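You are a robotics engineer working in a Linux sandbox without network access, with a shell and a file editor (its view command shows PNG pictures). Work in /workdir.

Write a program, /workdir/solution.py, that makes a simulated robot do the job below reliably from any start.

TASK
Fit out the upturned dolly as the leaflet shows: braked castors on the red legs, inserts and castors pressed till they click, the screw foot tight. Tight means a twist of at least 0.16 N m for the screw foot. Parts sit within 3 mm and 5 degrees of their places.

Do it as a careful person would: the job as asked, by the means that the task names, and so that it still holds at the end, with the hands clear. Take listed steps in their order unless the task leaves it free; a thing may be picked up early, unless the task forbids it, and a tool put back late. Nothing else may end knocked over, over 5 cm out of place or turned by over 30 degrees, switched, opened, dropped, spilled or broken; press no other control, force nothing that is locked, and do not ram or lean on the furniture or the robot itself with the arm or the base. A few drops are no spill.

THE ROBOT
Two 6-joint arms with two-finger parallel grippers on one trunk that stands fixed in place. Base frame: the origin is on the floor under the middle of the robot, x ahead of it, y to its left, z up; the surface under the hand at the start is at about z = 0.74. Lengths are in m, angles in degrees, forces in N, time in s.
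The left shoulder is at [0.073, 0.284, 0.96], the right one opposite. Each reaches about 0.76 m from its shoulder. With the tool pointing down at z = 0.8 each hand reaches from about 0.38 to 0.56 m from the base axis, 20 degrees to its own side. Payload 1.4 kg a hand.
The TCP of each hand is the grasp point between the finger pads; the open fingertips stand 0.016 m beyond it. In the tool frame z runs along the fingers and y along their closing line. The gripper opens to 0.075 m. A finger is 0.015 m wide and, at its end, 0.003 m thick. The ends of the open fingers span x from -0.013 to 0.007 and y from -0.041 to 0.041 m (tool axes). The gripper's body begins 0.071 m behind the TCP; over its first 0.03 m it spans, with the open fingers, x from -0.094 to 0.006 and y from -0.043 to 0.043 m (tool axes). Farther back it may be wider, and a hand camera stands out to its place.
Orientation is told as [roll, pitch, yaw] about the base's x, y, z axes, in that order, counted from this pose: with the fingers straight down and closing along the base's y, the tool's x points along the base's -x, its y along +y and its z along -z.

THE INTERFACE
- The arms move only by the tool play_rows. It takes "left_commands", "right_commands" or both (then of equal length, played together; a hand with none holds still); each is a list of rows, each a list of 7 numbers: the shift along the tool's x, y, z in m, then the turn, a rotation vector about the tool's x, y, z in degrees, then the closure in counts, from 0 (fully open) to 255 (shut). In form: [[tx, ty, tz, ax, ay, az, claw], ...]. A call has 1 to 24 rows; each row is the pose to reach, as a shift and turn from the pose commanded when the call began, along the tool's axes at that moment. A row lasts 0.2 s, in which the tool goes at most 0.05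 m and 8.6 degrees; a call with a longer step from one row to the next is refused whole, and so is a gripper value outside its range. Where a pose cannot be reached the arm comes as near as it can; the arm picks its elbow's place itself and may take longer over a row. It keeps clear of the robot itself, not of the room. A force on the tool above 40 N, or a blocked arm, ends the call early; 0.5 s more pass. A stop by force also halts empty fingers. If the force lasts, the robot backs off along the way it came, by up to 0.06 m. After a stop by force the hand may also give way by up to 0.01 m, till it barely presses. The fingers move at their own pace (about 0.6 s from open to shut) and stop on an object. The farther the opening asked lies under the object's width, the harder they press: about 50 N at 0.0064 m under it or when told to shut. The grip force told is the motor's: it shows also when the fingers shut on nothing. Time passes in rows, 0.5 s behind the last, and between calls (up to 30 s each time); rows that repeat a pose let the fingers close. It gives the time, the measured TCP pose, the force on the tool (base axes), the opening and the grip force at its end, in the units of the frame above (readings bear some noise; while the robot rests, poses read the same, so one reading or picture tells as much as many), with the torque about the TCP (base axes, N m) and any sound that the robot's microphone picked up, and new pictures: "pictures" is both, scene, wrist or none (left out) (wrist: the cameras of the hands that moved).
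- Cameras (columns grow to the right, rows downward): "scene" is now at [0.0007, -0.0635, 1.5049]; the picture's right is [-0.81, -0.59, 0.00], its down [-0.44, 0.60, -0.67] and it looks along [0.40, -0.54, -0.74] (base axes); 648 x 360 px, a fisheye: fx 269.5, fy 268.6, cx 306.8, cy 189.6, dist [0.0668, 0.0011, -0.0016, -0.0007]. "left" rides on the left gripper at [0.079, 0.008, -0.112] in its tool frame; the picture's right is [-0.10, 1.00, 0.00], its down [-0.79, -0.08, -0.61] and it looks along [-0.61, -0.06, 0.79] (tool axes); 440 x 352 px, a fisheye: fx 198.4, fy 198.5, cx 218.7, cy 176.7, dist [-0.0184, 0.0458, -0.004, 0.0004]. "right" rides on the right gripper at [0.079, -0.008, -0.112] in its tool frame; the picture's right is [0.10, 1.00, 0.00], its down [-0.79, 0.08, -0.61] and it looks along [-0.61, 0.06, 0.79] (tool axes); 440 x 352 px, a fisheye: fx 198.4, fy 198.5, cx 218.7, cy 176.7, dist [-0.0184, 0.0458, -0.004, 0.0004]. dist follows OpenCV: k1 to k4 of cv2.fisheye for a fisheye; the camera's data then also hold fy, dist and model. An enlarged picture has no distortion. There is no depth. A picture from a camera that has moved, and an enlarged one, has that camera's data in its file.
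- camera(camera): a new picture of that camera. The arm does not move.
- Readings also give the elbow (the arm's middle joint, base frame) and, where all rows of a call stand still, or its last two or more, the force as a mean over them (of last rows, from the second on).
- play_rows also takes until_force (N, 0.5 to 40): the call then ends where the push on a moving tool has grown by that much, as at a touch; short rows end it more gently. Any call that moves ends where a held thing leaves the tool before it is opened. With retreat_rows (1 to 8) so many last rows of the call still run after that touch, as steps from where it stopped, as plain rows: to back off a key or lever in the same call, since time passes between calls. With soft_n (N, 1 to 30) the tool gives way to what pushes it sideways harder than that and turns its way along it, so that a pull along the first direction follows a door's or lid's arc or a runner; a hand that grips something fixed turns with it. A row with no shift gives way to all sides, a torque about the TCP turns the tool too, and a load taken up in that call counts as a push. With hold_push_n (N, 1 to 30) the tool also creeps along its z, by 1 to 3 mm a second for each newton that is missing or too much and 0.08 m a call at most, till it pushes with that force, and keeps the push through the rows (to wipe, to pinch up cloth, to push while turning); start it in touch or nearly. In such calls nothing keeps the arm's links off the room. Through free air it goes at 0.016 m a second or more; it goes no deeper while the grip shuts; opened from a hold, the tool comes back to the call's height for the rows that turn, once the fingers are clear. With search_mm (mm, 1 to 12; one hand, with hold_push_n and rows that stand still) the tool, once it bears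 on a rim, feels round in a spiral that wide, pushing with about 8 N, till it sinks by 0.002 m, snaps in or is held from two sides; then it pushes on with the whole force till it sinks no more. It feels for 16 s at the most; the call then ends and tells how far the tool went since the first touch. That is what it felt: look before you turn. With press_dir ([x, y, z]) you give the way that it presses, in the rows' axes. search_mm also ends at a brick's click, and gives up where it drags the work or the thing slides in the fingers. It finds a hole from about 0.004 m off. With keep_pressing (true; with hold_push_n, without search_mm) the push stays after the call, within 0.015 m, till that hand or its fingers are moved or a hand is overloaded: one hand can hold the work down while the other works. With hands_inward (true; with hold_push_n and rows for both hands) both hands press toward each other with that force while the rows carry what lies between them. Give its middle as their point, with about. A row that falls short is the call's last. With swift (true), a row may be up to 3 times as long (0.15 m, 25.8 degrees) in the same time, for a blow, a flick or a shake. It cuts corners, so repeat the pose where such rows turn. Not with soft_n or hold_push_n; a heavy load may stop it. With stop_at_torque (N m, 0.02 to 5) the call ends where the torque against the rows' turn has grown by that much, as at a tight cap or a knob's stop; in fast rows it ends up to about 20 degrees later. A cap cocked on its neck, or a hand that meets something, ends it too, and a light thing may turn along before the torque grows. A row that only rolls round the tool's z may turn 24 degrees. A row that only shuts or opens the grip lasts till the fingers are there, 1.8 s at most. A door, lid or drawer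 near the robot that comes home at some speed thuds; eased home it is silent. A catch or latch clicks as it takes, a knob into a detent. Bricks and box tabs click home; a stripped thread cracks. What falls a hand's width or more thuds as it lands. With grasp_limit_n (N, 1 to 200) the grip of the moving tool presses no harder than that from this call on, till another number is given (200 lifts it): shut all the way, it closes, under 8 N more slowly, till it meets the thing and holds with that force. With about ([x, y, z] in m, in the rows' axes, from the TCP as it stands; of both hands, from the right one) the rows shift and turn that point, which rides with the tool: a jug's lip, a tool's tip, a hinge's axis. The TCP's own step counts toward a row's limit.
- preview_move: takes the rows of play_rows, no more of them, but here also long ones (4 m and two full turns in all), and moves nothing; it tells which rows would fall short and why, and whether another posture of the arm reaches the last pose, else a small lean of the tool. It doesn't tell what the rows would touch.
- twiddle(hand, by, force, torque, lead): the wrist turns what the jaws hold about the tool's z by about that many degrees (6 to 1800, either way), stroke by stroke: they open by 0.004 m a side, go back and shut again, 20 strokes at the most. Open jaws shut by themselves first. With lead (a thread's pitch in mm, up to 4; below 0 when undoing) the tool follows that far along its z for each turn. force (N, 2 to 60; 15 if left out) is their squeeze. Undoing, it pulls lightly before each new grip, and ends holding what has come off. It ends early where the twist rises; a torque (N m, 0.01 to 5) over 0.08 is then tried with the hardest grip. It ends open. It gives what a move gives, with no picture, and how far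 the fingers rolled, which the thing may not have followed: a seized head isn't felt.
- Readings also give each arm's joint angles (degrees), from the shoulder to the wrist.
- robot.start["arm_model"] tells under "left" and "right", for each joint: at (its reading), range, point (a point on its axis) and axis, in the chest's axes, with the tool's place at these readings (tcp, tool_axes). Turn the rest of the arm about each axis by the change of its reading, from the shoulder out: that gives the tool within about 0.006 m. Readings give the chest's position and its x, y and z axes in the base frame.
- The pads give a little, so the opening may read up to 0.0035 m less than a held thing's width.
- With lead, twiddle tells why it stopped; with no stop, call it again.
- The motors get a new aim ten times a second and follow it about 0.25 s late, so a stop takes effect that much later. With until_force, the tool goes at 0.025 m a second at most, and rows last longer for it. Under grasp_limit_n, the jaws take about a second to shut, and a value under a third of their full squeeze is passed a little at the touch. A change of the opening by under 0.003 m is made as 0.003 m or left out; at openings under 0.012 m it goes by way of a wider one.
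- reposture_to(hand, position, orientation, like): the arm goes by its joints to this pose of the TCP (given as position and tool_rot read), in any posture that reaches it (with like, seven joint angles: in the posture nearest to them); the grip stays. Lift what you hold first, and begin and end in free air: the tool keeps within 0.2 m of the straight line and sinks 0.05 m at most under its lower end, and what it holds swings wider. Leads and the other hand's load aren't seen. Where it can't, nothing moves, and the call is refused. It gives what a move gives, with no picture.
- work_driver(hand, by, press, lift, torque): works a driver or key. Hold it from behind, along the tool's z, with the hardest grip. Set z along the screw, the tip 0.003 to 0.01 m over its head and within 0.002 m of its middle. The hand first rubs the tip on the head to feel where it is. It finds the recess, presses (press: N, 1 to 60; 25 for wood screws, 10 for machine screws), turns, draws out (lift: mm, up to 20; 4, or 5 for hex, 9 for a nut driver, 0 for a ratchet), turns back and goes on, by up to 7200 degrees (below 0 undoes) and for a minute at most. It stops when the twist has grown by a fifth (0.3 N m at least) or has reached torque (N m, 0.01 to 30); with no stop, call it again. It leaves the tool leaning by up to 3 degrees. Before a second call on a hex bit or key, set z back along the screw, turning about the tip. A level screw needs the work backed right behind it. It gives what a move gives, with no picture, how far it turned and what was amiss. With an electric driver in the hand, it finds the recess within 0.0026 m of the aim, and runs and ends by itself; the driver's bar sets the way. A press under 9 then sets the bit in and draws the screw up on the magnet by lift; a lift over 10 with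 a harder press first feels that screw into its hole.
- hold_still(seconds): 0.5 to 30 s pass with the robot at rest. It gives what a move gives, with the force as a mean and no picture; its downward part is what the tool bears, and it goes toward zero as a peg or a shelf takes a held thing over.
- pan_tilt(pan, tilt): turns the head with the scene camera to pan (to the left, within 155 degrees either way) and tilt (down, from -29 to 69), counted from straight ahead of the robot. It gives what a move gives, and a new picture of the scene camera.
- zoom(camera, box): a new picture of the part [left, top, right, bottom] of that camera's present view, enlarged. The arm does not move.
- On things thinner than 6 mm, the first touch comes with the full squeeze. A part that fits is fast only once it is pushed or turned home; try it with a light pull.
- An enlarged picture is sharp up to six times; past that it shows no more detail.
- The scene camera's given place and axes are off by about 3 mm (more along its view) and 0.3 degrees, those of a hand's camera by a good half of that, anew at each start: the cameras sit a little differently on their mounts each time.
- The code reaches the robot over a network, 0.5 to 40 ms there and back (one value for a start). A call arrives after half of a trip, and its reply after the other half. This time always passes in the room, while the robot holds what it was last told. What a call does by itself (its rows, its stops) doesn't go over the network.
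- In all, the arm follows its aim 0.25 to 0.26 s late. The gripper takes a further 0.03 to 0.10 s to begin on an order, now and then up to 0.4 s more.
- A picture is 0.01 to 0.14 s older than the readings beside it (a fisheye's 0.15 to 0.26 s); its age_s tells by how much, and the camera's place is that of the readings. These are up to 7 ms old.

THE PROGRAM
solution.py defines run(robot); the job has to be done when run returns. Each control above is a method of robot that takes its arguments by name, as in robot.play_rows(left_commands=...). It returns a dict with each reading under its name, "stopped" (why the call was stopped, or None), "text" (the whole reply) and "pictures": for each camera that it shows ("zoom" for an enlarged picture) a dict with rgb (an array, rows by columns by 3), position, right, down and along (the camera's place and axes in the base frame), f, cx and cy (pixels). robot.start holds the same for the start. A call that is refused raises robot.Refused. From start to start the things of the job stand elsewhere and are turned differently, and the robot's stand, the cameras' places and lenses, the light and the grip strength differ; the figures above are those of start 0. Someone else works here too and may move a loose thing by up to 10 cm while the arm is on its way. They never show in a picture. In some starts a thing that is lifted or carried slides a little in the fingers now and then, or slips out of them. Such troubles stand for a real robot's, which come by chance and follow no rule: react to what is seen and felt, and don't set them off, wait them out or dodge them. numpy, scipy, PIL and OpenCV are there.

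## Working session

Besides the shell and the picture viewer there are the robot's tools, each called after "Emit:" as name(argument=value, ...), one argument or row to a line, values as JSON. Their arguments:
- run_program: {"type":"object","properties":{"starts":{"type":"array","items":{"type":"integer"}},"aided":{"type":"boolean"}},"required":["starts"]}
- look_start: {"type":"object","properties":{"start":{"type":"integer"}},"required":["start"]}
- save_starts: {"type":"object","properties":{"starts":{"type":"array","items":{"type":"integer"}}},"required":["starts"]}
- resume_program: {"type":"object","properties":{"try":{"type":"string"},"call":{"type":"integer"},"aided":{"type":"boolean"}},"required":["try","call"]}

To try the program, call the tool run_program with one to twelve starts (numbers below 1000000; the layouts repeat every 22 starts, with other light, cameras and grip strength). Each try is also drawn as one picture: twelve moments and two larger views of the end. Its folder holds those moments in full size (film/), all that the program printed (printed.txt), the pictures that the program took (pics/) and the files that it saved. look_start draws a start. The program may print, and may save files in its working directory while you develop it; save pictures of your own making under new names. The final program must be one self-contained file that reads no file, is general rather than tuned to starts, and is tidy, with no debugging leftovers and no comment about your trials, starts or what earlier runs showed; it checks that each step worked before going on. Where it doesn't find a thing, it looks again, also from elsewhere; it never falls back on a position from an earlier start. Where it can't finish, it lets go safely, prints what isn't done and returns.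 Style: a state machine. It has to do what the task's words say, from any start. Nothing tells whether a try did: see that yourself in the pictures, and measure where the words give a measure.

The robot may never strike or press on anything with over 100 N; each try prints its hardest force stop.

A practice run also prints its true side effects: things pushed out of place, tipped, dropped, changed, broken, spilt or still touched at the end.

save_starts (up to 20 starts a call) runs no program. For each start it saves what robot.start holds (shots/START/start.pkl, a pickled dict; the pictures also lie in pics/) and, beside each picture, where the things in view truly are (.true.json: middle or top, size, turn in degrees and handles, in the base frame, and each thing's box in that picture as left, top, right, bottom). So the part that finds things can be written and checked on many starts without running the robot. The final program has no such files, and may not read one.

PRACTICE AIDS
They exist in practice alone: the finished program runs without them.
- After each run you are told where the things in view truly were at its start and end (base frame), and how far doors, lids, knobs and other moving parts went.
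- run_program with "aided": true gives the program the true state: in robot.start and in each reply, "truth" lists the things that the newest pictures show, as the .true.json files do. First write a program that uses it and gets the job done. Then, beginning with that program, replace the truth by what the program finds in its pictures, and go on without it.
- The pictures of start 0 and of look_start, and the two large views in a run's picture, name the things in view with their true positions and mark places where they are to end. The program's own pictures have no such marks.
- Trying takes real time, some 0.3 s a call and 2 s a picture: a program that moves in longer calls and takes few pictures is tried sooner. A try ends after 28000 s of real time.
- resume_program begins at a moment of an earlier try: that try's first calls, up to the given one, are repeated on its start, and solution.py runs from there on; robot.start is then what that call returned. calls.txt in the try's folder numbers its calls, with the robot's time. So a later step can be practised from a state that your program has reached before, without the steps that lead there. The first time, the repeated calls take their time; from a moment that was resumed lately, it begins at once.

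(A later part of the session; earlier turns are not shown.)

```bash
cd /workdir; cat src/a_geometry.py src/c_arm.py
```

```text
import copy
import enum
import functools
import itertools

import cv2
import numpy as np
from scipy.ndimage import maximum_filter, maximum_filter1d
from scipy.spatial import ConvexHull
from scipy.spatial.transform import Rotation

MM = 0.001
DEG = np.pi / 180
X, Y, Z = np.eye(3)
TABLE = 0.74


# ---------------------------------------------------------------- rigid poses (4 x 4 matrices)

def pose(position=(0, 0, 0), axes=None):
    T = np.eye(4)
    T[:3, 3] = position
    if axes is not None:
        T[:3, :3] = axes
    return T


def shift(x=0.0, y=0.0, z=0.0):
    return pose((x, y, z))


def turn(axis, degrees):
    return pose(axes=cv2.Rodrigues(np.asarray(axis, float) * degrees * DEG)[0])


def inverse(T):
    return pose(-T[:3, :3].T @ T[:3, 3], T[:3, :3].T)


def carry(T, points):
    return np.asarray(points) @ T[:3, :3].T + T[:3, 3]


def to_pose(step):
    """The pose of a six-vector: a shift, then a rotation vector in radians."""
    return pose(step[:3], cv2.Rodrigues(np.array(step[3:], float))[0])


def to_step(T):
    return np.r_[T[:3, 3], Rotation.from_matrix(T[:3, :3]).as_rotvec()]


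def adjoint(T):
    """Turns a small step in T's frame into the same motion as a step in the outer frame."""
    axes = T[:3, :3]
    return np.block([[axes, np.cross(T[:3, 3], axes.T).T], [np.zeros((3, 3)), axes]])


def apart(A, B):
    """Distance (m) and angle (degrees) between two poses."""
    step = to_step(inverse(A) @ B)
    return np.linalg.norm(step[:3]), np.linalg.norm(step[3:]) / DEG


def heading(T):
    return np.arctan2(T[1, 0], T[0, 0]) / DEG


def wrap(angle, period=360.0):
    return (angle + period / 2) % period - period / 2


def unit(v):
    return v / np.maximum(np.linalg.norm(v, axis=-1, keepdims=True), 1e-12)


def dot(a, b):
    return np.einsum("...i,...i->...", a, b)


def squared(axes):
    u, _, v = np.linalg.svd(axes)
    return u @ v


def belief(mm, degrees):
    """Information matrix of a pose that is known to so many millimetres and degrees, axis by axis."""
    return np.diag(np.r_[np.broadcast_to(mm, 3) * MM, np.broadcast_to(degrees, 3) * DEG] ** -2.0)


# ---------------------------------------------------------------- the arm

LINKS = np.array([(0, 0, 0), (0.02, 0, 0), (0, 0, 0.264), (-0.06, 0, 0.245), (0, 0, 0.074), (0, 0, 0)])
TOOL = np.array([0.044, 0, 0.1663])
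JOINT_AXES = (2, 1, 1, 1, 0, 2)
JOINT_LOW = np.array([-148.0, -88, 2, -88, -88, -118])
JOINT_HIGH = np.array([148.0, 118, 175, 88, 88, 118])
STRAIGHT = np.arctan2(-LINKS[3, 0], LINKS[3, 2]) / DEG           # the elbow's reading with the arm outstretched
MASSES = ((1, 1.4, (0, 0, 0.132)), (2, 1.0, (-0.03, 0, 0.122)), (3, 0.8, (0, 0, 0)), (5, 0.8, (0, 0, 0.066)))
SERVO_GIVE = 1 / (np.array([80.0, 80, 80, 10, 10, 10]) * DEG)    # degrees per N m
FRICTION = np.array([0.2, 0.5, 0.5, 0.38, 0.25, 0.3])            # degrees that a joint trails its aim
TREMOR = FRICTION * (1, 1, -1, 1, 1, 1)
FLIPPED = np.diag([-1.0, 1, -1])
OPENING = 0.075


def link_poses(q):
    """Poses of the six links and the tool in the arm's own frame, for one set of joint angles or many."""
    q = np.asarray(q, float) * DEG
    T, poses = np.eye(4), []
    for k, axis in enumerate(JOINT_AXES):
        joint = np.broadcast_to(pose(LINKS[k]), q.shape[:-1] + (4, 4)).copy()
        a, b = (axis + 1) % 3, (axis + 2) % 3
        joint[..., a, a] = joint[..., b, b] = np.cos(q[..., k])
        joint[..., b, a] = np.sin(q[..., k])
        joint[..., a, b] = -joint[..., b, a]
        T = T @ joint
        poses.append(T)
    return poses + [T @ pose(TOOL)]


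def joint_angles(T):
    """Joint angles for tool poses in the arm's own frame; NaN where the arm is too short."""
    axes = T[..., :3, :3]
    wrist = T[..., :3, 3] - axes @ TOOL
    out = unit(wrist * (1, 1, 0))
    pitch = np.arctan2(dot(axes[..., 2], out), axes[..., 2, 2]) % (2 * np.pi)
    reach = dot(wrist, out) - LINKS[1, 0] - LINKS[4, 2] * np.sin(pitch)
    rise = wrist[..., 2] - LINKS[4, 2] * np.cos(pitch)
    upper, fore = np.linalg.norm(LINKS[2:4], axis=1)
    cosine = (reach ** 2 + rise ** 2 - upper ** 2 - fore ** 2) / (2 * upper * fore)
    bend = np.arccos(np.where(np.abs(cosine) <= 1, cosine, np.nan))
    shoulder = np.arctan2(reach, rise) - np.arctan2(fore * np.sin(bend), upper + fore * np.cos(bend))
    elbow = bend + STRAIGHT * DEG
    ahead = out * np.cos(pitch)[..., None] - Z * np.sin(pitch)[..., None]
    return np.stack([np.arctan2(out[..., 1], out[..., 0]), shoulder, elbow, pitch - shoulder - elbow,
                     -np.arcsin(np.clip(dot(axes[..., 2], np.cross(Z, out)), -1, 1)),
                     -np.arctan2(dot(axes[..., 1], ahead), dot(axes[..., 0], ahead))], -1) / DEG


def joint_room(q):
    """Degrees left to the nearest joint limit, negative beyond; 2.5 mm of spare reach count as a degree."""
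    spare = 129 * (1 - np.cos((q[..., 2] - STRAIGHT) * DEG))
    room = np.minimum(np.minimum(q - JOINT_LOW, JOINT_HIGH - q).min(-1), (spare - 0.5) / 2.5)
    return np.nan_to_num(room, nan=-90.0)


def joint_torques(poses, point, force, last=5):
    """Torques that a force at a point on link number last puts on the joints."""
    return np.stack([dot(poses[k][..., :3, axis], np.cross(point - poses[k][..., :3, 3], force)) * (k <= last)
                     for k, axis in enumerate(JOINT_AXES)], -1)


def weight_torques(q):
    poses = link_poses(q)
    return sum(joint_torques(poses, (poses[k] @ (*centre, 1))[..., :3], -9.81 * mass * Z, k)
               for k, mass, centre in MASSES)


def shaken(q):
    """Aims that swing round q less and less, which leaves no joint stuck to one side by its friction."""
    return [q + swing * TREMOR for swing in (1.4, -1.2, 1.0, -0.8, 0.6, 0.0)]


class Arm:
    """One arm as its motors know it: readings, and the aim that the rows are counted from."""

    def __init__(self, robot, side):
        self.robot, self.side, self.claw, self.clicked = robot, side, 0.0, False
        self.chest = pose(robot.start["chest position"], squared(np.array(robot.start["chest axes"]).T))
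        self.base = self.chest @ shift(0.06, 0.3 if side == "left" else -0.3)
        self.note(robot.start)
        self.aim = self.q
        self.mount = inverse(self.reading) @ camera_pose(robot.start["pictures"][side])

    def note(self, reply):
        self.reply = reply
        axes = Rotation.from_euler("xyz", reply[self.side + "_tool_rot"], degrees=True).as_matrix() @ FLIPPED
        self.reading = pose(reply[self.side + "_position"], axes)
        self.q = joint_angles(inverse(self.base) @ self.reading)
        self.width = reply[self.side + "_width"]
        self.twist = reply[self.side + "_ft_torque"][2]
        self.force = np.array(reply[self.side + "_ft_force"])
        self.clicked |= any(line.startswith("heard") and ("snap" in line or "click" in line)
                            for line in reply.get("text", "").splitlines())
        return reply

    def anchor(self, q=None):
        """Gives the arm an aim in absolute terms, after a call that has shifted it by an unknown amount."""
        self.aim = self.q if q is None else q
        T = self.base @ link_poses(self.aim)[-1]
        angles = Rotation.from_matrix(T[:3, :3] @ FLIPPED).as_euler("xyz", degrees=True)
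        self.note(self.robot.reposture_to(hand=self.side, position=T[:3, 3].tolist(), orientation=angles.tolist()))

    def play(self, aims, **options):
        """Plays one row for each set of joint angles, with more rows between those that lie too far apart."""
        path = [self.aim]
        for q in aims:
            distance, angle = apart(*link_poses([path[-1], q])[-1])
            path += list(np.linspace(path[-1], q, int(max(distance / 0.046, angle / 8.2)) + 2)[1:])
        for k in range(1, len(path), 21):
            part = path[k:k + 21]
            steps = [to_step(T) for T in inverse(link_poses(self.aim)[-1]) @ link_poses(part)[-1]]
            rows = [[*map(float, s[:3]), *map(float, s[3:] / DEG), self.claw] for s in steps]
            if k + 21 < len(path):
                reply = self.robot.play_rows(**{self.side + "_commands": rows}, **{**options, "pictures": "none"})
            else:
                reply = self.robot.play_rows(**{self.side + "_commands": rows}, **options)
            self.aim = part[-1]
            if self.note(reply)["stopped"]:
                break
        return self.reply


class Calibration:
    """Where the hand and its camera truly are, and the dolly: a Kalman filter fed with views of the dolly.

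    The state holds the joints' zero errors and their sag under load, the errors of the arm's base and of the
    camera's mount, and the dolly's place and heading."""

    SPREAD = np.r_[0.7, 0.6, 0.6, 2.5, 2.0, 2.5, 0.02, 0.05, 0.1, 0.4, 0.4, 0.4,
                   np.array([12, 8, 5]) * MM, np.array([0.2, 0.3, 0.05]) * DEG,
                   np.full(3, 0.6 * MM), np.full(3, 0.2 * DEG), 5 * MM, 5 * MM, 0.4]

    def __init__(self, arm):
        self.arm = arm
        self.state = np.r_[np.zeros(6), 0.05, 0.04, 0.1, 0.8, 1.2, 0.8, np.zeros(15)]
        self.doubt = np.diag(self.SPREAD ** 2)

    def put_dolly(self, T, mm, degrees):
        """Allows for the dolly having been moved to about that pose."""
        self.state[-3:] = T[0, 3], T[1, 3], heading(T)
        self.doubt[-3:, -3:] += np.diag([mm * MM, mm * MM, degrees]) ** 2

    def base(self, state=None):
        return self.arm.base @ to_pose((self.state if state is None else state)[12:18])

    def links(self, q, state=None):
        state = self.state if state is None else state
        return [self.base(state) @ T for T in link_poses(q + state[:6] + state[6:12] * weight_torques(q))]

    def tool(self, q=None, state=None):
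        return self.links(self.arm.q if q is None else q, state)[-1]

    def mount(self, state=None):
        return self.arm.mount @ to_pose((self.state if state is None else state)[18:24])

    def camera(self, q=None, state=None):
        return self.tool(q, state) @ self.mount(state)

    def dolly(self, state=None):
        x, y, angle = (self.state if state is None else state)[-3:]
        return shift(x, y, TABLE) @ turn(Z, angle)

    def joints(self, T):
        """The readings at which the tool truly has these poses."""
        true = q = joint_angles(inverse(self.base()) @ T)
        for _ in range(2):
            q = true - self.state[:6] - self.state[6:12] * weight_torques(q)
        return q

    def _slopes(self, q, state):
        """How a view's pose of the dolly changes with the state, and the scatter that the state leaves open."""
        nudges = np.diag(self.SPREAD * 1e-3)
        back = inverse(self.dolly(state)) @ self.camera(q, state)
        slopes = np.column_stack([to_step(back @ inverse(self.camera(q, state + n)) @ self.dolly(state + n))
                                  for n in nudges]) / nudges.diagonal()
        lever = adjoint(back @ inverse(self.mount()))
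        return slopes, lever @ np.linalg.inv(belief(0.4, 0.12)) @ lever.T

    def dolly_belief(self, q):
        slopes, scatter = self._slopes(q, self.state)
        return np.linalg.inv(slopes @ self.doubt @ slopes.T + scatter)

    def surprise(self, q, seen, information):
        """How far a view's pose of the dolly lies off the expected one, in squared standard deviations."""
        miss = to_step(inverse(self.dolly()) @ self.camera(q) @ seen)
        spread = np.linalg.inv(self.dolly_belief(q)) + np.linalg.inv(information / 4 + belief(50, 20))
        return miss @ np.linalg.solve(spread, miss)

    def learn(self, q, seen, information):
        """Takes in the dolly's pose as the camera saw it at the readings q."""
        state = self.state
        for _ in range(3):
            slopes, scatter = self._slopes(q, state)
            scatter = scatter + np.linalg.inv(information / 4 + belief(50, 20))
            gain = self.doubt @ slopes.T @ np.linalg.inv(slopes @ self.doubt @ slopes.T + scatter)
            miss = to_step(inverse(self.dolly(state)) @ self.camera(q, state) @ seen)
            state = self.state + gain @ (miss + slopes @ (state - self.state))
        self.state, self.doubt = state, self.doubt - gain @ slopes @ self.doubt
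```

```bash
cd /workdir; cat src/g_hand.py src/e_space.py
```

```text
# ---------------------------------------------------------------- the working hand

MARGIN = 0.014       # room kept round the hand on its way
STAND_OFF = 0.05     # from where the hand looks at a part before it takes it
PAD_GIVE = 0.0015    # by which the opening reads less than a held thing's width


class Trouble(Exception):
    """A step did not go as it should."""


class Astray(Trouble):
    """The table is no longer as it was found."""


def hand_pose(x, y, z, yaw=0, tilt=0, roll=0):
    """The pose of the tool at a place in mm, turned from pointing straight down."""
    return at(x, y, z) @ turn(Z, yaw) @ turn(Y, -tilt) @ turn(X, roll) @ pose(axes=FLIPPED)


def eased(a, b):
    """Joint aims from a to b that start and end gently."""
    count = int(np.abs((b - a) * (1.4, 1.4, 1.2, 1, 1, 1)).max() / 5.2) + 2
    return list(a + (b - a) * (1 - np.cos(np.linspace(0, np.pi, count + 1)[1:, None])) / 2)


def line_between(A, B, step):
    """Poses on the straight way from A to B, at most step metres and 6 degrees apart."""
    move = to_step(inverse(A) @ B)
    count = int(max(np.linalg.norm(move[:3]) / step, np.linalg.norm(move[3:]) / DEG / 6)) + 1
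    return np.array([A @ to_pose(move * k / count) for k in range(1, count + 1)])


def zoom_on(robot, name, picture, camera, point, radius):
    """An enlarged picture of a ball in space, from a camera at a pose whose lens is that of the picture."""
    view = View(picture, camera)
    distance = np.linalg.norm(point - camera[:3, 3])
    half = min(max(view.focal[0] * np.arctan(radius / distance), 37), view.size.min() / 2)
    middle = np.clip(view.pixels(np.asarray(point)), half, view.size - half)
    return robot.zoom(camera=name, box=[int(v) for v in np.r_[middle - half, middle + half]])["pictures"]["zoom"]


class Hand:
    """The right hand with its camera, moved by where it truly is."""

    def __init__(self, robot):
        self.robot, self.arm = robot, Arm(robot, "right")
        self.model = Calibration(self.arm)
        self.part = self.hold = None    # what it holds, and that part's pose in the tool's frame
        self.span = 0.0                 # the held part's width between the pads
        self.bias = np.zeros(6)         # what the aims have to add for the joints to rest where they should
        self.chance = np.random.default_rng(0)

    def tool(self):
        return self.model.tool()

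    def solids(self):
        return hand_solids(self.tool(), self.arm.width)

    def balls(self):
        balls = hand_balls(round(self.arm.width, 3))
        return balls if self.part is None else np.r_[balls, self.part.kind.balls(self.hold)]

    def load(self):
        """The held part, where it is now."""
        self.part.T = self.tool() @ self.hold
        return self.part

    def has(self, span):
        """Whether the fingers have stopped on something of about that width."""
        return -0.006 < self.arm.width + PAD_GIVE - span < 0.004

    def load_shape(self):
        """The held part's shape as the grip squashes it."""
        kind = self.part.kind
        ratio = min((self.arm.width + PAD_GIVE) / self.span, 1.0)
        return kind.shape.squashed(self.hold[1, :3], ratio) if kind.soft else kind.shape

    def zoom(self, point, radius):
        lens = self.robot.start["pictures"]["right"]
        picture = zoom_on(self.robot, "right", lens, self.model.camera(), point, radius)
        return View(picture, self.model.camera())

    def wide_view(self):
        return View(self.robot.camera(camera="right")["pictures"]["right"], self.model.camera())

    def room(self, poses):
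        return joint_room(self.model.joints(poses))

    def joints(self, poses):
        q = self.model.joints(poses)
        if np.min(joint_room(q)) < 0.5:
            raise Trouble("a pose is out of reach")
        return q

    def play(self, aims, **options):
        reply = self.arm.play(aims, **options)
        if reply["stopped"]:
            self.arm.anchor()
            raise Trouble(f"the arm was stopped ({reply['stopped']})")
        return reply

    def fingers(self, opening, limit=200):
        self.arm.claw = float(255 * (1 - min(opening, OPENING) / OPENING))
        self.play([self.arm.aim] * (4 if limit == 200 else 7), grasp_limit_n=limit)

    def line_to(self, T, step):
        return self.joints(line_between(self.model.tool(self.arm.aim - self.bias), T, step)) + self.bias

    def glide(self, T, step=0.01):
        """Moves the tool along a straight line, and lets it come to rest."""
        aims = list(self.line_to(T, step))
        self.play(aims + 2 * aims[-1:])

    def settle(self, T, within=0.4 * MM):
        """Glides to a pose in free air and works off what the joints' friction and sag leave."""
        q, way = self.joints(T), list(self.line_to(T, 0.01))
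        for attempt in range(7):
            self.play(way + shaken(q + self.bias))
            way = []
            if apart(self.tool(), T)[0] < within + 0.15 * MM * attempt:
                break
            self.bias = np.clip(self.bias + 0.3 * (q - self.arm.q), -2 * FRICTION, 2 * FRICTION)

    def creep(self, poses, point=None, force=0):
        """Goes through poses with a tremor that frees the joints, and presses at a point with a force."""
        q = self.joints(poses)
        if point is not None:
            q = q + SERVO_GIVE * joint_torques(self.model.links(q), point, force)
        return self.play(q + self.bias + TREMOR * (-1) ** np.arange(len(q))[:, None])

    def route(self, goal, space):
        """Corners of a way through joint space to the goal that keeps clear of everything, or None."""
        start, balls = self.arm.aim, self.balls()
        ends = self.model.tool(np.array([start, goal]))
        end_room = space.clearance(ends, balls)
        for attempt in range(400):
            lifts = self.chance.normal(0, (0.3, 1, 0.7, 0.7, 0.2, 0.5), (2, 6)) * min(attempt / 3 + 4, 22)
            lifts[:, 1] = -np.abs(lifts[:, 1])
            corners = ([start, goal] if attempt == 0 else [start, (start + goal) / 2 + lifts[0], goal] if attempt % 3 == 1
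                       else [start, start + lifts[0], goal + lifts[1], goal])
            path = np.vstack([np.linspace(a, b, int(np.abs(b - a).max() / 1.5) + 2) for a, b in zip(corners, corners[1:])])
            if joint_room(path).min() < min(2, joint_room(start)):
                continue
            tools = self.model.tool(path)
            gone = np.linalg.norm(tools[:, None, :3, 3] - ends[:, :3, 3], axis=-1)
            if np.all(space.clearance(tools, balls) >= np.minimum((end_room + 0.25 * gone).min(1) - MM, MARGIN)):
                return corners
        return None

    def travel(self, goal, space):
        """Takes the hand to a pose, or to joint angles, round whatever stands in the way."""
        corners = self.route(self.joints(goal) if goal.ndim == 2 else goal, space)
        if corners is None:
            raise Trouble("no free way for the hand")
        aims = [q for a, b in zip(corners, corners[1:]) for q in eased(a, b)]
        self.play(aims + 2 * aims[-1:])

    def reach_for(self, T, opening, space):
        """Travels to a pose, to stand there with that opening; the fingers stay the narrower way meanwhile."""
        if opening < self.arm.width:
            self.fingers(opening)
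        self.travel(T, space)
        if opening > self.arm.width + 2 * MM:
            self.fingers(opening)

    def let_go(self, opening):
        """Stops pushing, opens the fingers and draws them back along their length."""
        T, self.part = self.tool(), None
        self.play(list(np.linspace(self.arm.aim, self.arm.q + self.bias, 3)[1:]))
        self.fingers(opening)
        self.glide(T @ shift(z=-STAND_OFF))

    def rise(self, space):
        """Lifts the hand out from among the things, straight up or back along the fingers."""
        T = self.tool()
        if space.clearance(T[None], self.balls())[0] < MARGIN:
            ways = np.array([[pose(k * way) @ T for k in (0.01, 0.025, STAND_OFF)] for way in (-T[:3, 2], Z)])
            worth = [space.clearance(way, self.balls()).sum() - (self.room(way).min() < 1) for way in ways]
            self.glide(ways[np.argmax(worth), -1])

    def viewpoints(self, point, distance, space):
        """Free poses from which the camera faces a point, the most comfortable first."""
        bearing = np.arctan2(*(point - self.arm.base[:3, 3])[1::-1]) / DEG
        options = sorted(itertools.product((0, -25, 25, -55, 55, -85, 85), (0, 10, 20, 30, 40, -10, -20), (1, 0.8, 0.6)),
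                         key=lambda o: abs(o[0]) / 2 + abs(o[1]) + 70 * (1 - o[2]))
        poses = np.array([pose(point) @ turn(Z, bearing) @ turn(Y, -tilt) @ turn(Z, swing)
                          @ pose(axes=FLIPPED) @ shift(-0.02, 0, -distance * share) for swing, tilt, share in options])
        poses = poses[self.room(poses) > 5]
        return poses[space.clearance(poses, self.balls()) > MARGIN]

    def find_fingers(self, views):
        """Corrects the camera's given place on the hand by where the wide open fingers show in its views."""
        lever = adjoint(self.arm.mount)
        prior = np.linalg.inv(lever @ np.linalg.inv(belief(2.0, 0.15)) @ lever.T)
        fit = fit_shape(FINGERS, I, [view.taken_from(self.arm.mount) for view in views], prior, (5, 3, 2, 1, 0.7))
        if fit.good(0.45, 60):
            self.arm.mount = inverse(fit.T) @ self.arm.mount


# ---------------------------------------------------------------- room for the hand

FINGER_SECTIONS = np.array([(16, -8, 3), (-12, -34, 8), (-30, -52, 16), (-52, -94, 25), (-74, -94, 29)], float)
HAND_BALLS = np.array([(x, y, z, 2) for x in np.linspace(-92, 5, 6) for y in np.linspace(-46, 46, 5) for z in (-62, -96)]
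                      + [(-44, 0, z, 34) for z in (-120, -160, -200, -240)]
                      + [(79, -8, -112, 26), (40, -4, -120, 22)]) * MM
TRUNK = Kind("trunk", None, None, [box((-200, 165), (-440, 440), (-300, -110)), box((-10, 125), (-365, -235), (-110, 90))])


@functools.lru_cache(None)
def hand_balls(opening):
    """Centres and radii of balls that cover the hand, in the tool's frame."""
    points = []
    for z in (16, 9, 0, -10, -20, -31, -42, -52, -63, -74):
        back, thickness = (np.interp(-z, -FINGER_SECTIONS[:, 0], FINGER_SECTIONS[:, k]) for k in (1, 2))
        splay = (16 - z) * 0.06
        points += [(x, side * (opening / MM / 2 + y), z, 0) for x in np.linspace(back, 7, int(-back / 14) + 3)
                   for side in (-1, 1) for y in (splay, thickness)]
    return np.r_[np.array(points) * MM, HAND_BALLS]


def hand_solids(T, opening):
    """What the hand hides from a camera."""
    parts = [[(x, side * (opening / MM / 2 + y), z) for z, back, thickness in rows for x in (back, 7)
              for y in (0, thickness)] for side in (-1, 1) for rows in (FINGER_SECTIONS[:2], FINGER_SECTIONS[1:])]
    parts += [list(itertools.product((-94, 7), (-48, 48), (-98, -60))),
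              list(itertools.product((-75, -13), (-31, 31), (-220, -90)))]
    return [Solid(np.array(corners) * MM, grow=1.2 * MM).moved(T) for corners in parts]


class Space:
    """The boxes that the hand has to keep clear of."""

    def __init__(self, things, table=True):
        boxes = [(thing.T @ T, half) for thing in things for T, half in thing.kind.boxes]
        self.boxes = [(inverse(T).astype(np.float32), half.astype(np.float32)) for T, half in boxes]
        self.middles = np.array([T[:3, 3] for T, _ in boxes]).reshape(-1, 3)
        self.extents = np.array([np.abs(T[:3, :3]) @ half for T, half in boxes]).reshape(-1, 3)
        self.floor = TABLE if table else 0.0

    def clearance(self, poses, balls, most=0.02):
        """For each pose, the least distance from the boxes and the table of balls that ride with it."""
        points = (balls[:, :3] @ np.swapaxes(poses[:, :3, :3], 1, 2) + poses[:, None, :3, 3]).astype(np.float32)
        low, high = (points - balls[:, 3:]).min(1)[:, None], (points + balls[:, 3:]).max(1)[:, None]
        least = np.minimum(low[:, 0, 2] - self.floor, most)
        close = (np.abs((low + high) / 2 - self.middles) - (high - low) / 2 - self.extents).max(-1) < most
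        for k in np.flatnonzero(close.any(0)):
            (back, half), near = self.boxes[k], close[:, k]
            beyond = np.abs(carry(back, points[near])) - half
            outside = np.maximum(beyond, 0)
            distance = np.sqrt(dot(outside, outside)) + np.minimum(beyond.max(-1), 0) - balls[:, 3]
            least[near] = np.minimum(least[near], distance.min(1))
        return least


class Bench:
    """What is known to stand on the table, and the seats on the dolly."""

    def __init__(self, chest):
        self.trunk, self.dolly, self.things = Thing(TRUNK, chest), None, []
        self.steps = leaflet_steps()

    def seats(self):
        return [seat for step in self.steps for seat in step]

    def of(self, kind):
        return [thing for thing in self.things if thing.kind is kind]

    def loose(self, *kinds):
        return [thing for thing in self.things if thing.kind in (kinds or PARTS) and thing.seat is None]

    def forget(self, things):
        gone = list(things)
        self.things = [thing for thing in self.things if thing not in gone]

    def work(self):
        """The dolly with the parts that it has so far."""
        return [self.dolly] + [thing for thing in self.things if thing.seat is not None]

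    def move_dolly(self, T):
        change = T @ inverse(self.dolly.T)
        for thing in self.work():
            thing.T = T if thing is self.dolly else change @ thing.T

    def solids(self, *but):
        return [solid for thing in self.things if thing not in but for solid in thing.solids()]

    def space(self, *but, table=True):
        return Space([thing for thing in self.things + [self.trunk] if thing not in but], table)
```

```bash
cd /workdir; cat src/j_job.py
```

```text
# ---------------------------------------------------------------- the job

State = enum.Enum("State", "SURVEY CALIBRATE SEARCH CHOOSE LOOK GRASP SLIDE CARRY LAY INSERT PLUG PRESS SCREW TIGHTEN "
                           "RELEASE CHECK POKE RECOVER FINISH END")

HEAD_TURNS = ((-42, 58), (-25, 62), (-58, 55))
PARKING = ((200, -640, 1000, -65, 20), (200, 30, 1000, 65, 20))    # x, y, z in mm, yaw and tilt
# Where the hand looks at the dolly from to calibrate itself: x, y, z in mm, yaw, tilt and roll in the dolly's frame.
CALIBRATION_POSES = ((0, -30, 190, 90, 0, 0), (-30, 0, 170, 10, 5, 0), (70, 30, 160, 100, 20, 0),
                     (40, 0, 170, 170, 0, 8), (-20, 30, 150, 60, 10, -10))
# Spots on the table, in mm in the dolly's frame, that the hand's camera searches.
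SEARCH_SPOTS = ((280, 0), (-300, 0), (-400, 90), (-400, -90), (320, 130), (320, -110), (0, -150), (0, 0), (0, 150))
PRESS_FORCES = (17, 22, 27, 31)    # N, tried in turn till the part clicks
RING_FITTING_GRIP = 7              # N, light enough to leave the ring's hole in shape
WAGGLE = np.array([(0.2 * np.cos(k * np.pi / 2), 0.2 * np.sin(k * np.pi / 2), -1) for k in (0, 1, 2, 3)] + [-Z])
THREAD, PITCH = 0.009, 0.0015      # length and pitch of the foot's thread
TIGHT = 0.33                       # N m as the motors tell it, which is well over 0.16 N m at the foot
SURVEYS = 6                        # most looks with the head camera
PATIENCE = 14                      # rounds without a newly filled seat before giving up


def along(T, distance):
    """A pose moved out along its own z, the axis of a seat."""
    return T @ shift(z=distance)


class Job:
    """The state machine: each state is a method of that name, which gives the next state."""

    def __init__(self, robot):
        self.robot, self.hand = robot, Hand(robot)
        self.arm, self.bench = self.hand.arm, Bench(self.hand.arm.chest)
        self.eyes = Eyes(self.hand, self.bench)
        self.home, self.move, self.spots = None, None, []
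        self.surveys = self.rounds = self.misses = self.strokes = self.pokes = 0
        self.astray = False

    def run(self):
        state = State.SURVEY
        while state is not State.END:
            state = self.step(state)

    def step(self, state):
        try:
            return getattr(self, state.name.lower())()
        except (Trouble, self.robot.Refused) as trouble:
            print(f"{state.name.lower()}: {trouble}")
            self.rounds += 1
            self.astray |= isinstance(trouble, Astray)
            return State.RECOVER if self.rounds <= PATIENCE else State.FINISH

    # ------------------------------------------------------------ getting to know the table

    def survey(self):
        """Parks the left arm and finds the dolly, the leaflet, the rack and the parts with the head camera."""
        if self.surveys == 0:
            left = Arm(self.robot, "left")
            left.anchor()
            left.play(eased(left.aim, joint_angles(inverse(left.base) @ hand_pose(300, 380, 970))))
            self.arm.anchor()
        else:
            self.hand.travel(hand_pose(*PARKING[self.surveys % 2]), self.bench.space())
        views = self.eyes.scene_views(*HEAD_TURNS[self.surveys % len(HEAD_TURNS)])
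        self.surveys, self.astray = self.surveys + 1, False
        self.eyes.find_fixtures(views)
        if not all(self.bench.of(kind) for kind in (DOLLY, LEAFLET, RACK)) and self.surveys < len(HEAD_TURNS):
            return State.SURVEY
        if self.bench.dolly is None:
            return State.FINISH
        for view in views[2:]:
            self.eyes.find_parts(view, False)
        return State.CALIBRATE if self.home is None else State.SEARCH

    def calibrate(self):
        """Learns the errors of the arm and of its camera from views of the dolly and of the open fingers."""
        views = []
        for numbers in CALIBRATION_POSES:
            T = self.bench.dolly.T @ hand_pose(*numbers)
            if self.hand.room(T) > 3 and self.bench.space().clearance(T[None], self.hand.balls())[0] > MARGIN:
                self.hand.travel(T, self.bench.space())
                views.append((self.arm.q, self.hand.zoom(carry(self.hand.tool(), (0.02, 0, 0.06)), 0.15)))
        if len(views) < 3:
            raise Trouble("too few places to see the dolly from")
        self.hand.find_fingers([view for _, view in views])
        for q, view in views:
            self.eyes.find_dolly(view, q)
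        self.home = self.bench.dolly.T
        self.plan_search(carry(self.home, X))
        return State.SEARCH

    def search(self):
        """Looks with the hand's camera at every doubtful part, and over the table till none is missing."""
        doubtful = [part for part in self.bench.loose() if not part.sure]
        if not self.eyes.any_missing():
            return State.CHOOSE
        if doubtful:
            part = min(doubtful, key=lambda other: np.linalg.norm(other.middle() - self.hand.tool()[:3, 3]))
            self.look_over(part.middle(), 0.2)
            part.sure = True
        elif self.spots:
            self.look_over(self.spots.pop(0), 0.17)
        elif self.surveys < SURVEYS and self.eyes.any_missing():
            self.plan_search(self.hand.tool()[:3, 3])
            return State.SURVEY
        else:
            return State.CHOOSE
        return State.SEARCH

    def look_over(self, point, radius):
        for T in self.hand.viewpoints(point, 0.19, self.bench.space())[:1]:
            self.hand.travel(T, self.bench.space())
            self.eyes.refresh(self.hand.zoom(point, radius))

    def plan_search(self, near):
        spots = [carry(self.home, np.array([x, y, 10]) * MM) for x, y in SEARCH_SPOTS]
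        self.spots = sorted(spots, key=lambda spot: np.linalg.norm(spot - near))

    def lose(self, *parts):
        """Forgets where some parts are, to search for them from there outward."""
        self.bench.forget(parts)
        self.eyes.upset.add(parts[0].kind)
        self.plan_search(parts[0].middle())
        self.spots.insert(0, np.r_[parts[0].middle()[:2], TABLE + 0.01])
        return State.SEARCH

    def choose(self):
        """Decides what to do next toward the first step of the leaflet that is not done."""
        seats = next(([seat for seat in step if not seat.done] for step in self.bench.steps
                      if not all(seat.done for seat in step)), None)
        self.rounds += 1
        self.misses = 0
        if seats is None or self.rounds > PATIENCE:
            return State.FINISH
        if self.astray:
            return State.SURVEY
        for seat in seats:
            if seat.part is not None:
                self.move = Move(0, seat.part, None, None, seat)
                return State.CHECK
        parts = self.bench.loose(seats[0].kind)
        if not parts:
            return State.FINISH
        self.move = next_move(self.hand, self.bench, seats, self.home)
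        if self.move is None:
            self.rounds += 3
            return self.lose(*parts)
        return State.LOOK

    # ------------------------------------------------------------ taking and laying down

    def look(self):
        """Brings the open hand before the part and measures where it lies."""
        hand, move, part = self.hand, self.move, self.move.part
        hand.reach_for(part.T @ move.grip @ shift(z=-STAND_OFF), move.width + PLAY, self.bench.space())
        if part is self.bench.dolly:
            self.eyes.find_dolly(hand.zoom(carry(hand.tool(), (0, 0, STAND_OFF)), 0.12))
            return State.GRASP
        fit = self.eyes.relocate(part, hand.zoom(part.middle(), part.kind.radius + 0.035), 22)
        if fit is None or not fit.good(part.kind.likeness - 0.05):
            return self.lose(part)
        distance, angle = apart(part.T @ move.grip, fit.T @ move.grip)
        part.T = fit.T
        return State.GRASP if distance < 0.008 and angle < 8 else State.CHOOSE

    def grasp(self):
        """Closes the fingers on the part and lifts it."""
        hand, move, part = self.hand, self.move, self.move.part
        hand.glide(part.T @ move.grip @ shift(z=-0.014))
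        if part is not self.bench.dolly and not self.eyes.trim(part, hand.zoom(part.middle(), part.kind.radius + 0.015)):
            raise Trouble(f"the {part.kind.name} is no longer before the fingers")
        T = part.T @ move.grip
        hand.settle(T, 0.8 * MM)
        off = (inverse(T) @ hand.tool())[:3, 3]
        if np.linalg.norm(off) > 3 * MM:
            raise Trouble(f"the fingers do not get round the {part.kind.name}")
        hand.fingers(0, part.kind.squeeze)
        if not hand.has(move.width):
            raise Trouble(f"the fingers have missed the {part.kind.name}")
        if part is self.bench.dolly:
            return State.SLIDE
        self.bench.forget([part])
        hand.part, hand.hold, hand.span = part, shift(-off[0], 0, -off[2]) @ inverse(move.grip), move.width
        way, part.way, part.propped = part.way, UPWARD, False
        for step in way[1:]:
            hand.glide(pose(step) @ T, 0.007)
        return State.CARRY

    def slide(self):
        """Draws the dolly along the table by its crossbar."""
        hand, dolly = self.hand, self.bench.dolly
        start = hand.tool()
        goal, lead = self.move.place @ inverse(dolly.T) @ start, np.zeros(3)
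        hand.creep(line_between(start, goal, 0.003))
        for _ in range(5):
            short = (goal[:3, 3] - hand.tool()[:3, 3]) * (1, 1, 0)
            if np.linalg.norm(short) < 2 * MM or np.linalg.norm(lead) > 0.03:
                break
            hand.creep(line_between(pose(lead) @ goal, pose(lead + 0.8 * short) @ goal, 0.003))
            lead = lead + 0.8 * short
        hand.model.put_dolly(pose(hand.tool()[:3, 3] - start[:3, 3]) @ dolly.T, 3, 1.5)
        self.bench.move_dolly(hand.model.dolly())
        hand.let_go(self.move.width + PLAY)
        self.eyes.find_dolly(hand.zoom(carry(hand.tool(), (0, 0, STAND_OFF)), 0.12))
        return State.CHOOSE

    def carry(self):
        """Takes the part to just before its goal, and measures it and the dolly in one picture."""
        hand, kind = self.hand, self.hand.part.kind
        if self.astray or self.misses > (3 if kind.rests else 8):
            self.move.seat = self.move.place = None
        for _ in range(3):
            move = self.move = Planner(hand, self.bench).onward(self.move)
            if move is None:
                self.move = Move(0, hand.part, None, hand.span)
                raise Trouble(f"no way to put the {kind.name} anywhere")
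            before = pose(way_out(kind, move.place)[-1] if move.seat else UPWARD[-1]) @ move.place
            hand.travel(before @ inverse(hand.hold), self.bench.space())
            if kind is RING and move.seat:
                hand.fingers(0, RING_FITTING_GRIP)
            if not hand.has(hand.span):
                raise Trouble(f"the {kind.name} has left the fingers")
            view, hold = hand.zoom(carry(before, kind.middle), 0.08 if move.seat else 0.04), hand.hold
            self.eyes.find_load(view)
            distance, angle = apart(hold, hand.hold)
            if distance < 2.5 * MM and angle < 4:
                break
        if move.seat is None:
            return State.LAY
        move.place = self.seat_as_seen(view)
        return State.PLUG if kind is BUFFER else State.INSERT

    def seat_as_seen(self, view):
        on_dolly = inverse(self.bench.dolly.T) @ self.move.place
        return self.eyes.find_dolly(view) @ on_dolly

    def lay(self):
        """Sets the part down on the table."""
        hand = self.hand
        T = self.move.place @ inverse(hand.hold)
        hand.glide(shift(z=0.006) @ T)
        hand.creep(line_between(shift(z=0.006) @ T, shift(z=-0.002) @ T, 0.0015))
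        part = hand.load()
        part.T = pose((part.T[:3, 3] - self.move.place[:3, 3]) * (1, 1, 0)) @ self.move.place
        self.bench.things.append(part)
        hand.let_go(self.move.width + PLAY)
        return State.CHOOSE if part.kind.rests and askew(part.kind, part.T) < 1 else self.lose(part)

    # ------------------------------------------------------------ fitting

    def gap(self):
        """How far the held part still is from home, along its seat's axis."""
        return (inverse(self.move.place) @ self.hand.load().T)[2, 3]

    def ease_in(self, place, goal, stride):
        """Leads the held part along its seat's axis to a gap of goal, stride by stride; where it sticks, pushes harder
        and waggles the push. Tells whether it has gone well in."""
        hand, kind, force = self.hand, self.hand.part.kind, 0.0
        self.arm.clicked = False
        while self.gap() > goal + 0.003 and force <= kind.nudge:
            gap = self.gap()
            ahead = max(gap - stride, goal)
            poses = np.array([along(place, np.interp(k, (-1, 2), (gap, ahead))) for k in range(len(WAGGLE))])
            hand.creep(poses @ inverse(hand.hold), poses[:, :3, 3], force * WAGGLE @ place[:3, :3].T)
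            gone = (gap - self.gap()) / (gap - ahead)
            force = force + kind.nudge / 4 if gone < 0.35 else force / 2 if gone > 1.2 else force
        return self.gap() < 0.6 * kind.depth

    def insert(self):
        """Leads a part down into its seat; after misses it is tried a little to one side."""
        hand, kind = self.hand, self.hand.part.kind
        aside = turn(Z, 135 * self.misses) @ shift(0.0015) @ turn(Z, -135 * self.misses) if self.misses > 1 else I
        place = self.move.place @ aside
        hand.settle(along(place, kind.depth + 0.004) @ inverse(hand.hold), 0.6 * MM)
        if not self.ease_in(place, THREAD - 0.001 if kind is FOOT else 0, 0.007):
            return self.draw_back(place)
        if kind is FOOT:
            self.strokes = 0
            self.hand_over(self.gap())
            return State.RELEASE if lean(hand.tool()) > 8 else State.SCREW
        return State.PRESS

    def plug(self):
        """Feels for the table with the buffer, which sets its height, and pushes it into the rail."""
        hand, move, tool = self.hand, self.move, inverse(self.hand.hold)
        hand.glide(shift(z=0.003) @ along(move.place, BUFFER.depth + 0.007) @ tool)
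        move.place = self.seat_as_seen(hand.zoom(along(move.place, -0.02)[:3, 3], 0.08))
        before = along(move.place, BUFFER.depth + 0.006)
        hand.creep(np.array([before @ tool] * 4), before[:3, 3], -3.5 * Z)
        height = np.clip(hand.load().T[2, 3] - before[2, 3], -0.002, 0.002)
        aside = np.cross(Z, before[:3, 2]) * (0, 0, 1.3, -1.3)[self.misses % 4] * MM
        move.place = pose(aside + Z * height) @ move.place
        hand.settle(shift(z=0.001) @ along(move.place, BUFFER.depth + 0.004) @ tool, 0.7 * MM)
        return State.PRESS if self.ease_in(move.place, 0, 0.0045) else self.draw_back(move.place)

    def draw_back(self, place):
        tool = inverse(self.hand.hold)
        self.hand.creep(line_between(along(place, self.gap()) @ tool, along(place, self.hand.part.kind.depth + 0.009) @ tool, 0.003))
        self.misses += 1
        return State.CARRY

    def push_home(self, tool):
        """Pushes along the seat's axis with the tool at a pose: lightly, or harder and harder till it clicks."""
        seat, place = self.move.seat, self.move.place
        for force in PRESS_FORCES if seat.kind.clicks else (seat.kind.nudge,):
            if not self.arm.clicked:
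                self.hand.creep(np.array([tool] * 4), place[:3, 3], -force * place[:3, 2])
        seat.fast |= self.arm.clicked

    def press(self):
        self.push_home(self.move.place @ inverse(self.hand.hold))
        self.hand_over(self.gap())
        return State.RELEASE

    def hand_over(self, gap):
        """Counts the held part as one on the dolly from now on."""
        part, seat = self.hand.part, self.move.seat
        part.T = self.bench.dolly.T @ along(seat.T, gap if part.kind is FOOT or gap > 0.003 else 0)
        part.seat, seat.part, self.hand.part, self.pokes = seat, part, None, 0
        self.bench.things.append(part)

    def release(self):
        self.hand.let_go(self.move.width + PLAY)
        return State.CHECK

    def knob_grips(self, start, end, step):
        """Poses of the tool on the foot's knob as it is screwed in from one yaw of the hand to another."""
        place = self.move.part.T[:3, 3]
        return np.array([pose(place + Z * PITCH * min(yaw - start, 0) / 360) @ turn(Z, yaw) @ FOOT.grips[0]
                         for yaw in np.linspace(start, end, int(abs(end - start) / step) + 2)[1:]])

    def hand_yaw(self):
        bearing = np.arctan2(*(self.move.part.T[:3, 3] - self.arm.base[:3, 3])[1::-1]) / DEG
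        return bearing + wrap(heading(self.hand.tool() @ pose(axes=FLIPPED)) - bearing), bearing

    def screw(self):
        """One stroke with a grip so light that the fingers slip once the foot bears; then a look at its height."""
        hand, seat, foot = self.hand, self.move.seat, self.move.part
        yaw, bearing = self.hand_yaw()
        if not hand.has(FOOT.widths[0]):
            hand.play(hand.joints(self.knob_grips(yaw, bearing + 100, 7.8)) + hand.bias)
            hand.fingers(0, 12)
            yaw = bearing + 100
        hand.creep(self.knob_grips(yaw, bearing - 100, 7), foot.T[:3, 3], -2 * Z)
        twist, before = self.arm.twist, (inverse(self.bench.dolly.T @ seat.T) @ foot.T)[2, 3]
        hand.fingers(FOOT.widths[0] + PLAY)
        T = self.eyes.seated(seat, hand.zoom(carry(foot.T, Z * 0.02), 0.07))
        self.strokes += 1
        if T is None or self.strokes > 20:
            raise Trouble("the foot does not screw in")
        foot.T = self.bench.dolly.T @ along(seat.T, T[2, 3])
        bears = T[2, 3] < 0.9 * MM and (twist > 0.13 or before - T[2, 3] < 0.35 * MM)
        return State.TIGHTEN if bears else State.SCREW

    def tighten(self):
        """Turns on with a firm grip, a degree at a time, till the twist is high enough."""
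        hand = self.hand
        yaw, bearing = self.hand_yaw()
        hand.play(hand.joints(self.knob_grips(yaw, bearing, 7.8)) + hand.bias)
        hand.settle(self.knob_grips(bearing, bearing, 1)[0], 0.8 * MM)
        hand.fingers(0, 32)
        for T in self.knob_grips(bearing, bearing - 16, 1):
            hand.creep(np.array([T, T]))
            if self.arm.twist > TIGHT:
                self.move.seat.fast = True
                return State.RELEASE
        hand.fingers(FOOT.widths[0] + PLAY)
        return State.SCREW

    # ------------------------------------------------------------ checking and mending

    def check(self):
        """Looks whether the part sits where it should, and whether it has clicked or is tight."""
        hand, seat = self.hand, self.move.seat
        part, kind = seat.part, seat.kind
        if kind is BUFFER or np.linalg.norm(hand.tool()[:3, 3] - part.middle()) > 0.12:
            hand.travel(self.eyes.viewpoint_for(part), self.bench.space())
        T = self.eyes.seated(seat, hand.zoom(part.middle(), 0.08))
        if T is None:
            hand.travel(self.eyes.viewpoint_for(part), self.bench.space())
            T = self.eyes.seated(seat, hand.zoom(part.middle(), 0.08))
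        if T is None:
            seat.part, seat.done = None, False
            return self.lose(part)
        part.T = self.bench.dolly.T @ seat.T @ T
        gap, angle = max(T[2, 3], 0), apart(I, T @ turn(Z, -heading(T)))[1]
        distance = np.linalg.norm((*T[:2, 3], gap))
        if kind.clicks or kind is FOOT:
            seat.done = seat.fast and distance < 4 * MM
        else:
            seat.done = distance < (2.2 + 0.3 * self.pokes) * MM and angle < 4.5
        if seat.done:
            self.rounds = 0
            return State.CHOOSE
        if kind is FOOT and angle < 8:
            hand.reach_for(along(self.knob_grips(0, 0, 1)[0], -STAND_OFF), FOOT.widths[0] + PLAY, self.bench.space())
            hand.glide(self.knob_grips(0, 0, 1)[0])
            self.move.width, self.strokes = FOOT.widths[0], 0
            return State.SCREW
        if self.pokes < 3 and angle < 10 and gap < kind.depth + (0.001 if kind is BUFFER else -0.002):
            return State.POKE
        seat.part = part.seat = None
        part.propped, part.way = True, way_out(kind, self.bench.dolly.T @ seat.T, gap)
        return State.CHOOSE

    def poke(self):
        """Pushes a part that is not quite home with the fingertips."""
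        hand, self.pokes = self.hand, self.pokes + 1
        move = Planner(hand, self.bench).poking(self.move.seat)
        if move is None:
            raise Trouble(f"no room to push the {self.move.seat.kind.name} home")
        self.move, self.arm.clicked = move, False
        gap, way = max((inverse(move.place) @ move.part.T)[2, 3], 0), way_out(move.part.kind, move.place)
        hand.reach_for(pose(way[2]) @ move.place @ move.grip, move.width, self.bench.space())
        hand.glide(pose(way[1]) @ move.place @ move.grip)
        hand.settle(along(move.place, gap + 0.004) @ move.grip, 0.8 * MM)
        hand.creep(line_between(along(move.place, gap + 0.004) @ move.grip, move.place @ move.grip, 0.0015))
        self.push_home(move.place @ move.grip)
        move.part.T = move.place
        hand.creep(np.array([move.place @ move.grip] * 2))
        for step in way[1:]:
            hand.glide(pose(step) @ move.place @ move.grip)
        return State.CHECK

    def recover(self):
        """After a mishap: goes on with a part that is still held, or else frees the hand and looks anew."""
        hand = self.hand
        self.arm.note(self.robot.hold_still(seconds=1.0))
        self.arm.anchor()
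        move = self.move
        if hand.part is not None and hand.has(hand.span):
            if move.seat and move.place is not None and apart(move.place, hand.load().T)[0] < move.seat.kind.depth + 0.003:
                hand.glide(along(move.place, move.seat.kind.depth + 0.007) @ inverse(hand.hold), 0.004)
            hand.rise(self.bench.space())
            return State.CARRY
        if hand.part is not None and self.misses and move.seat:
            self.hand_over(move.seat.kind.depth / 2)
        dropped, hand.part = hand.part and hand.load(), None
        hand.fingers(self.arm.width + PLAY)
        hand.rise(self.bench.space())
        if dropped:
            return self.lose(dropped)
        return State.SURVEY if self.home is None else State.CHOOSE

    def finish(self):
        """Lets go of whatever is still held, takes the hand clear and tells what is not done."""
        hand = self.hand
        try:
            if hand.part is not None:
                move = Planner(hand, self.bench).onward(Move(0, hand.part, None, hand.span))
                if move is not None:
                    self.move = move
                    hand.travel(pose(UPWARD[-1]) @ move.place @ inverse(hand.hold), self.bench.space())
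                    self.lay()
            hand.rise(self.bench.space())
            hand.travel(hand_pose(*PARKING[0]), self.bench.space())
        except (Trouble, self.robot.Refused) as trouble:
            print(f"finish: {trouble}")
        undone = [f"{seat.kind.name} at the {seat.where}" for seat in self.bench.seats() if not seat.done]
        print("Not done: " + ", ".join(undone) if undone else "The dolly is fitted out.")
        return State.END


def run(robot):
    Job(robot).run()
```

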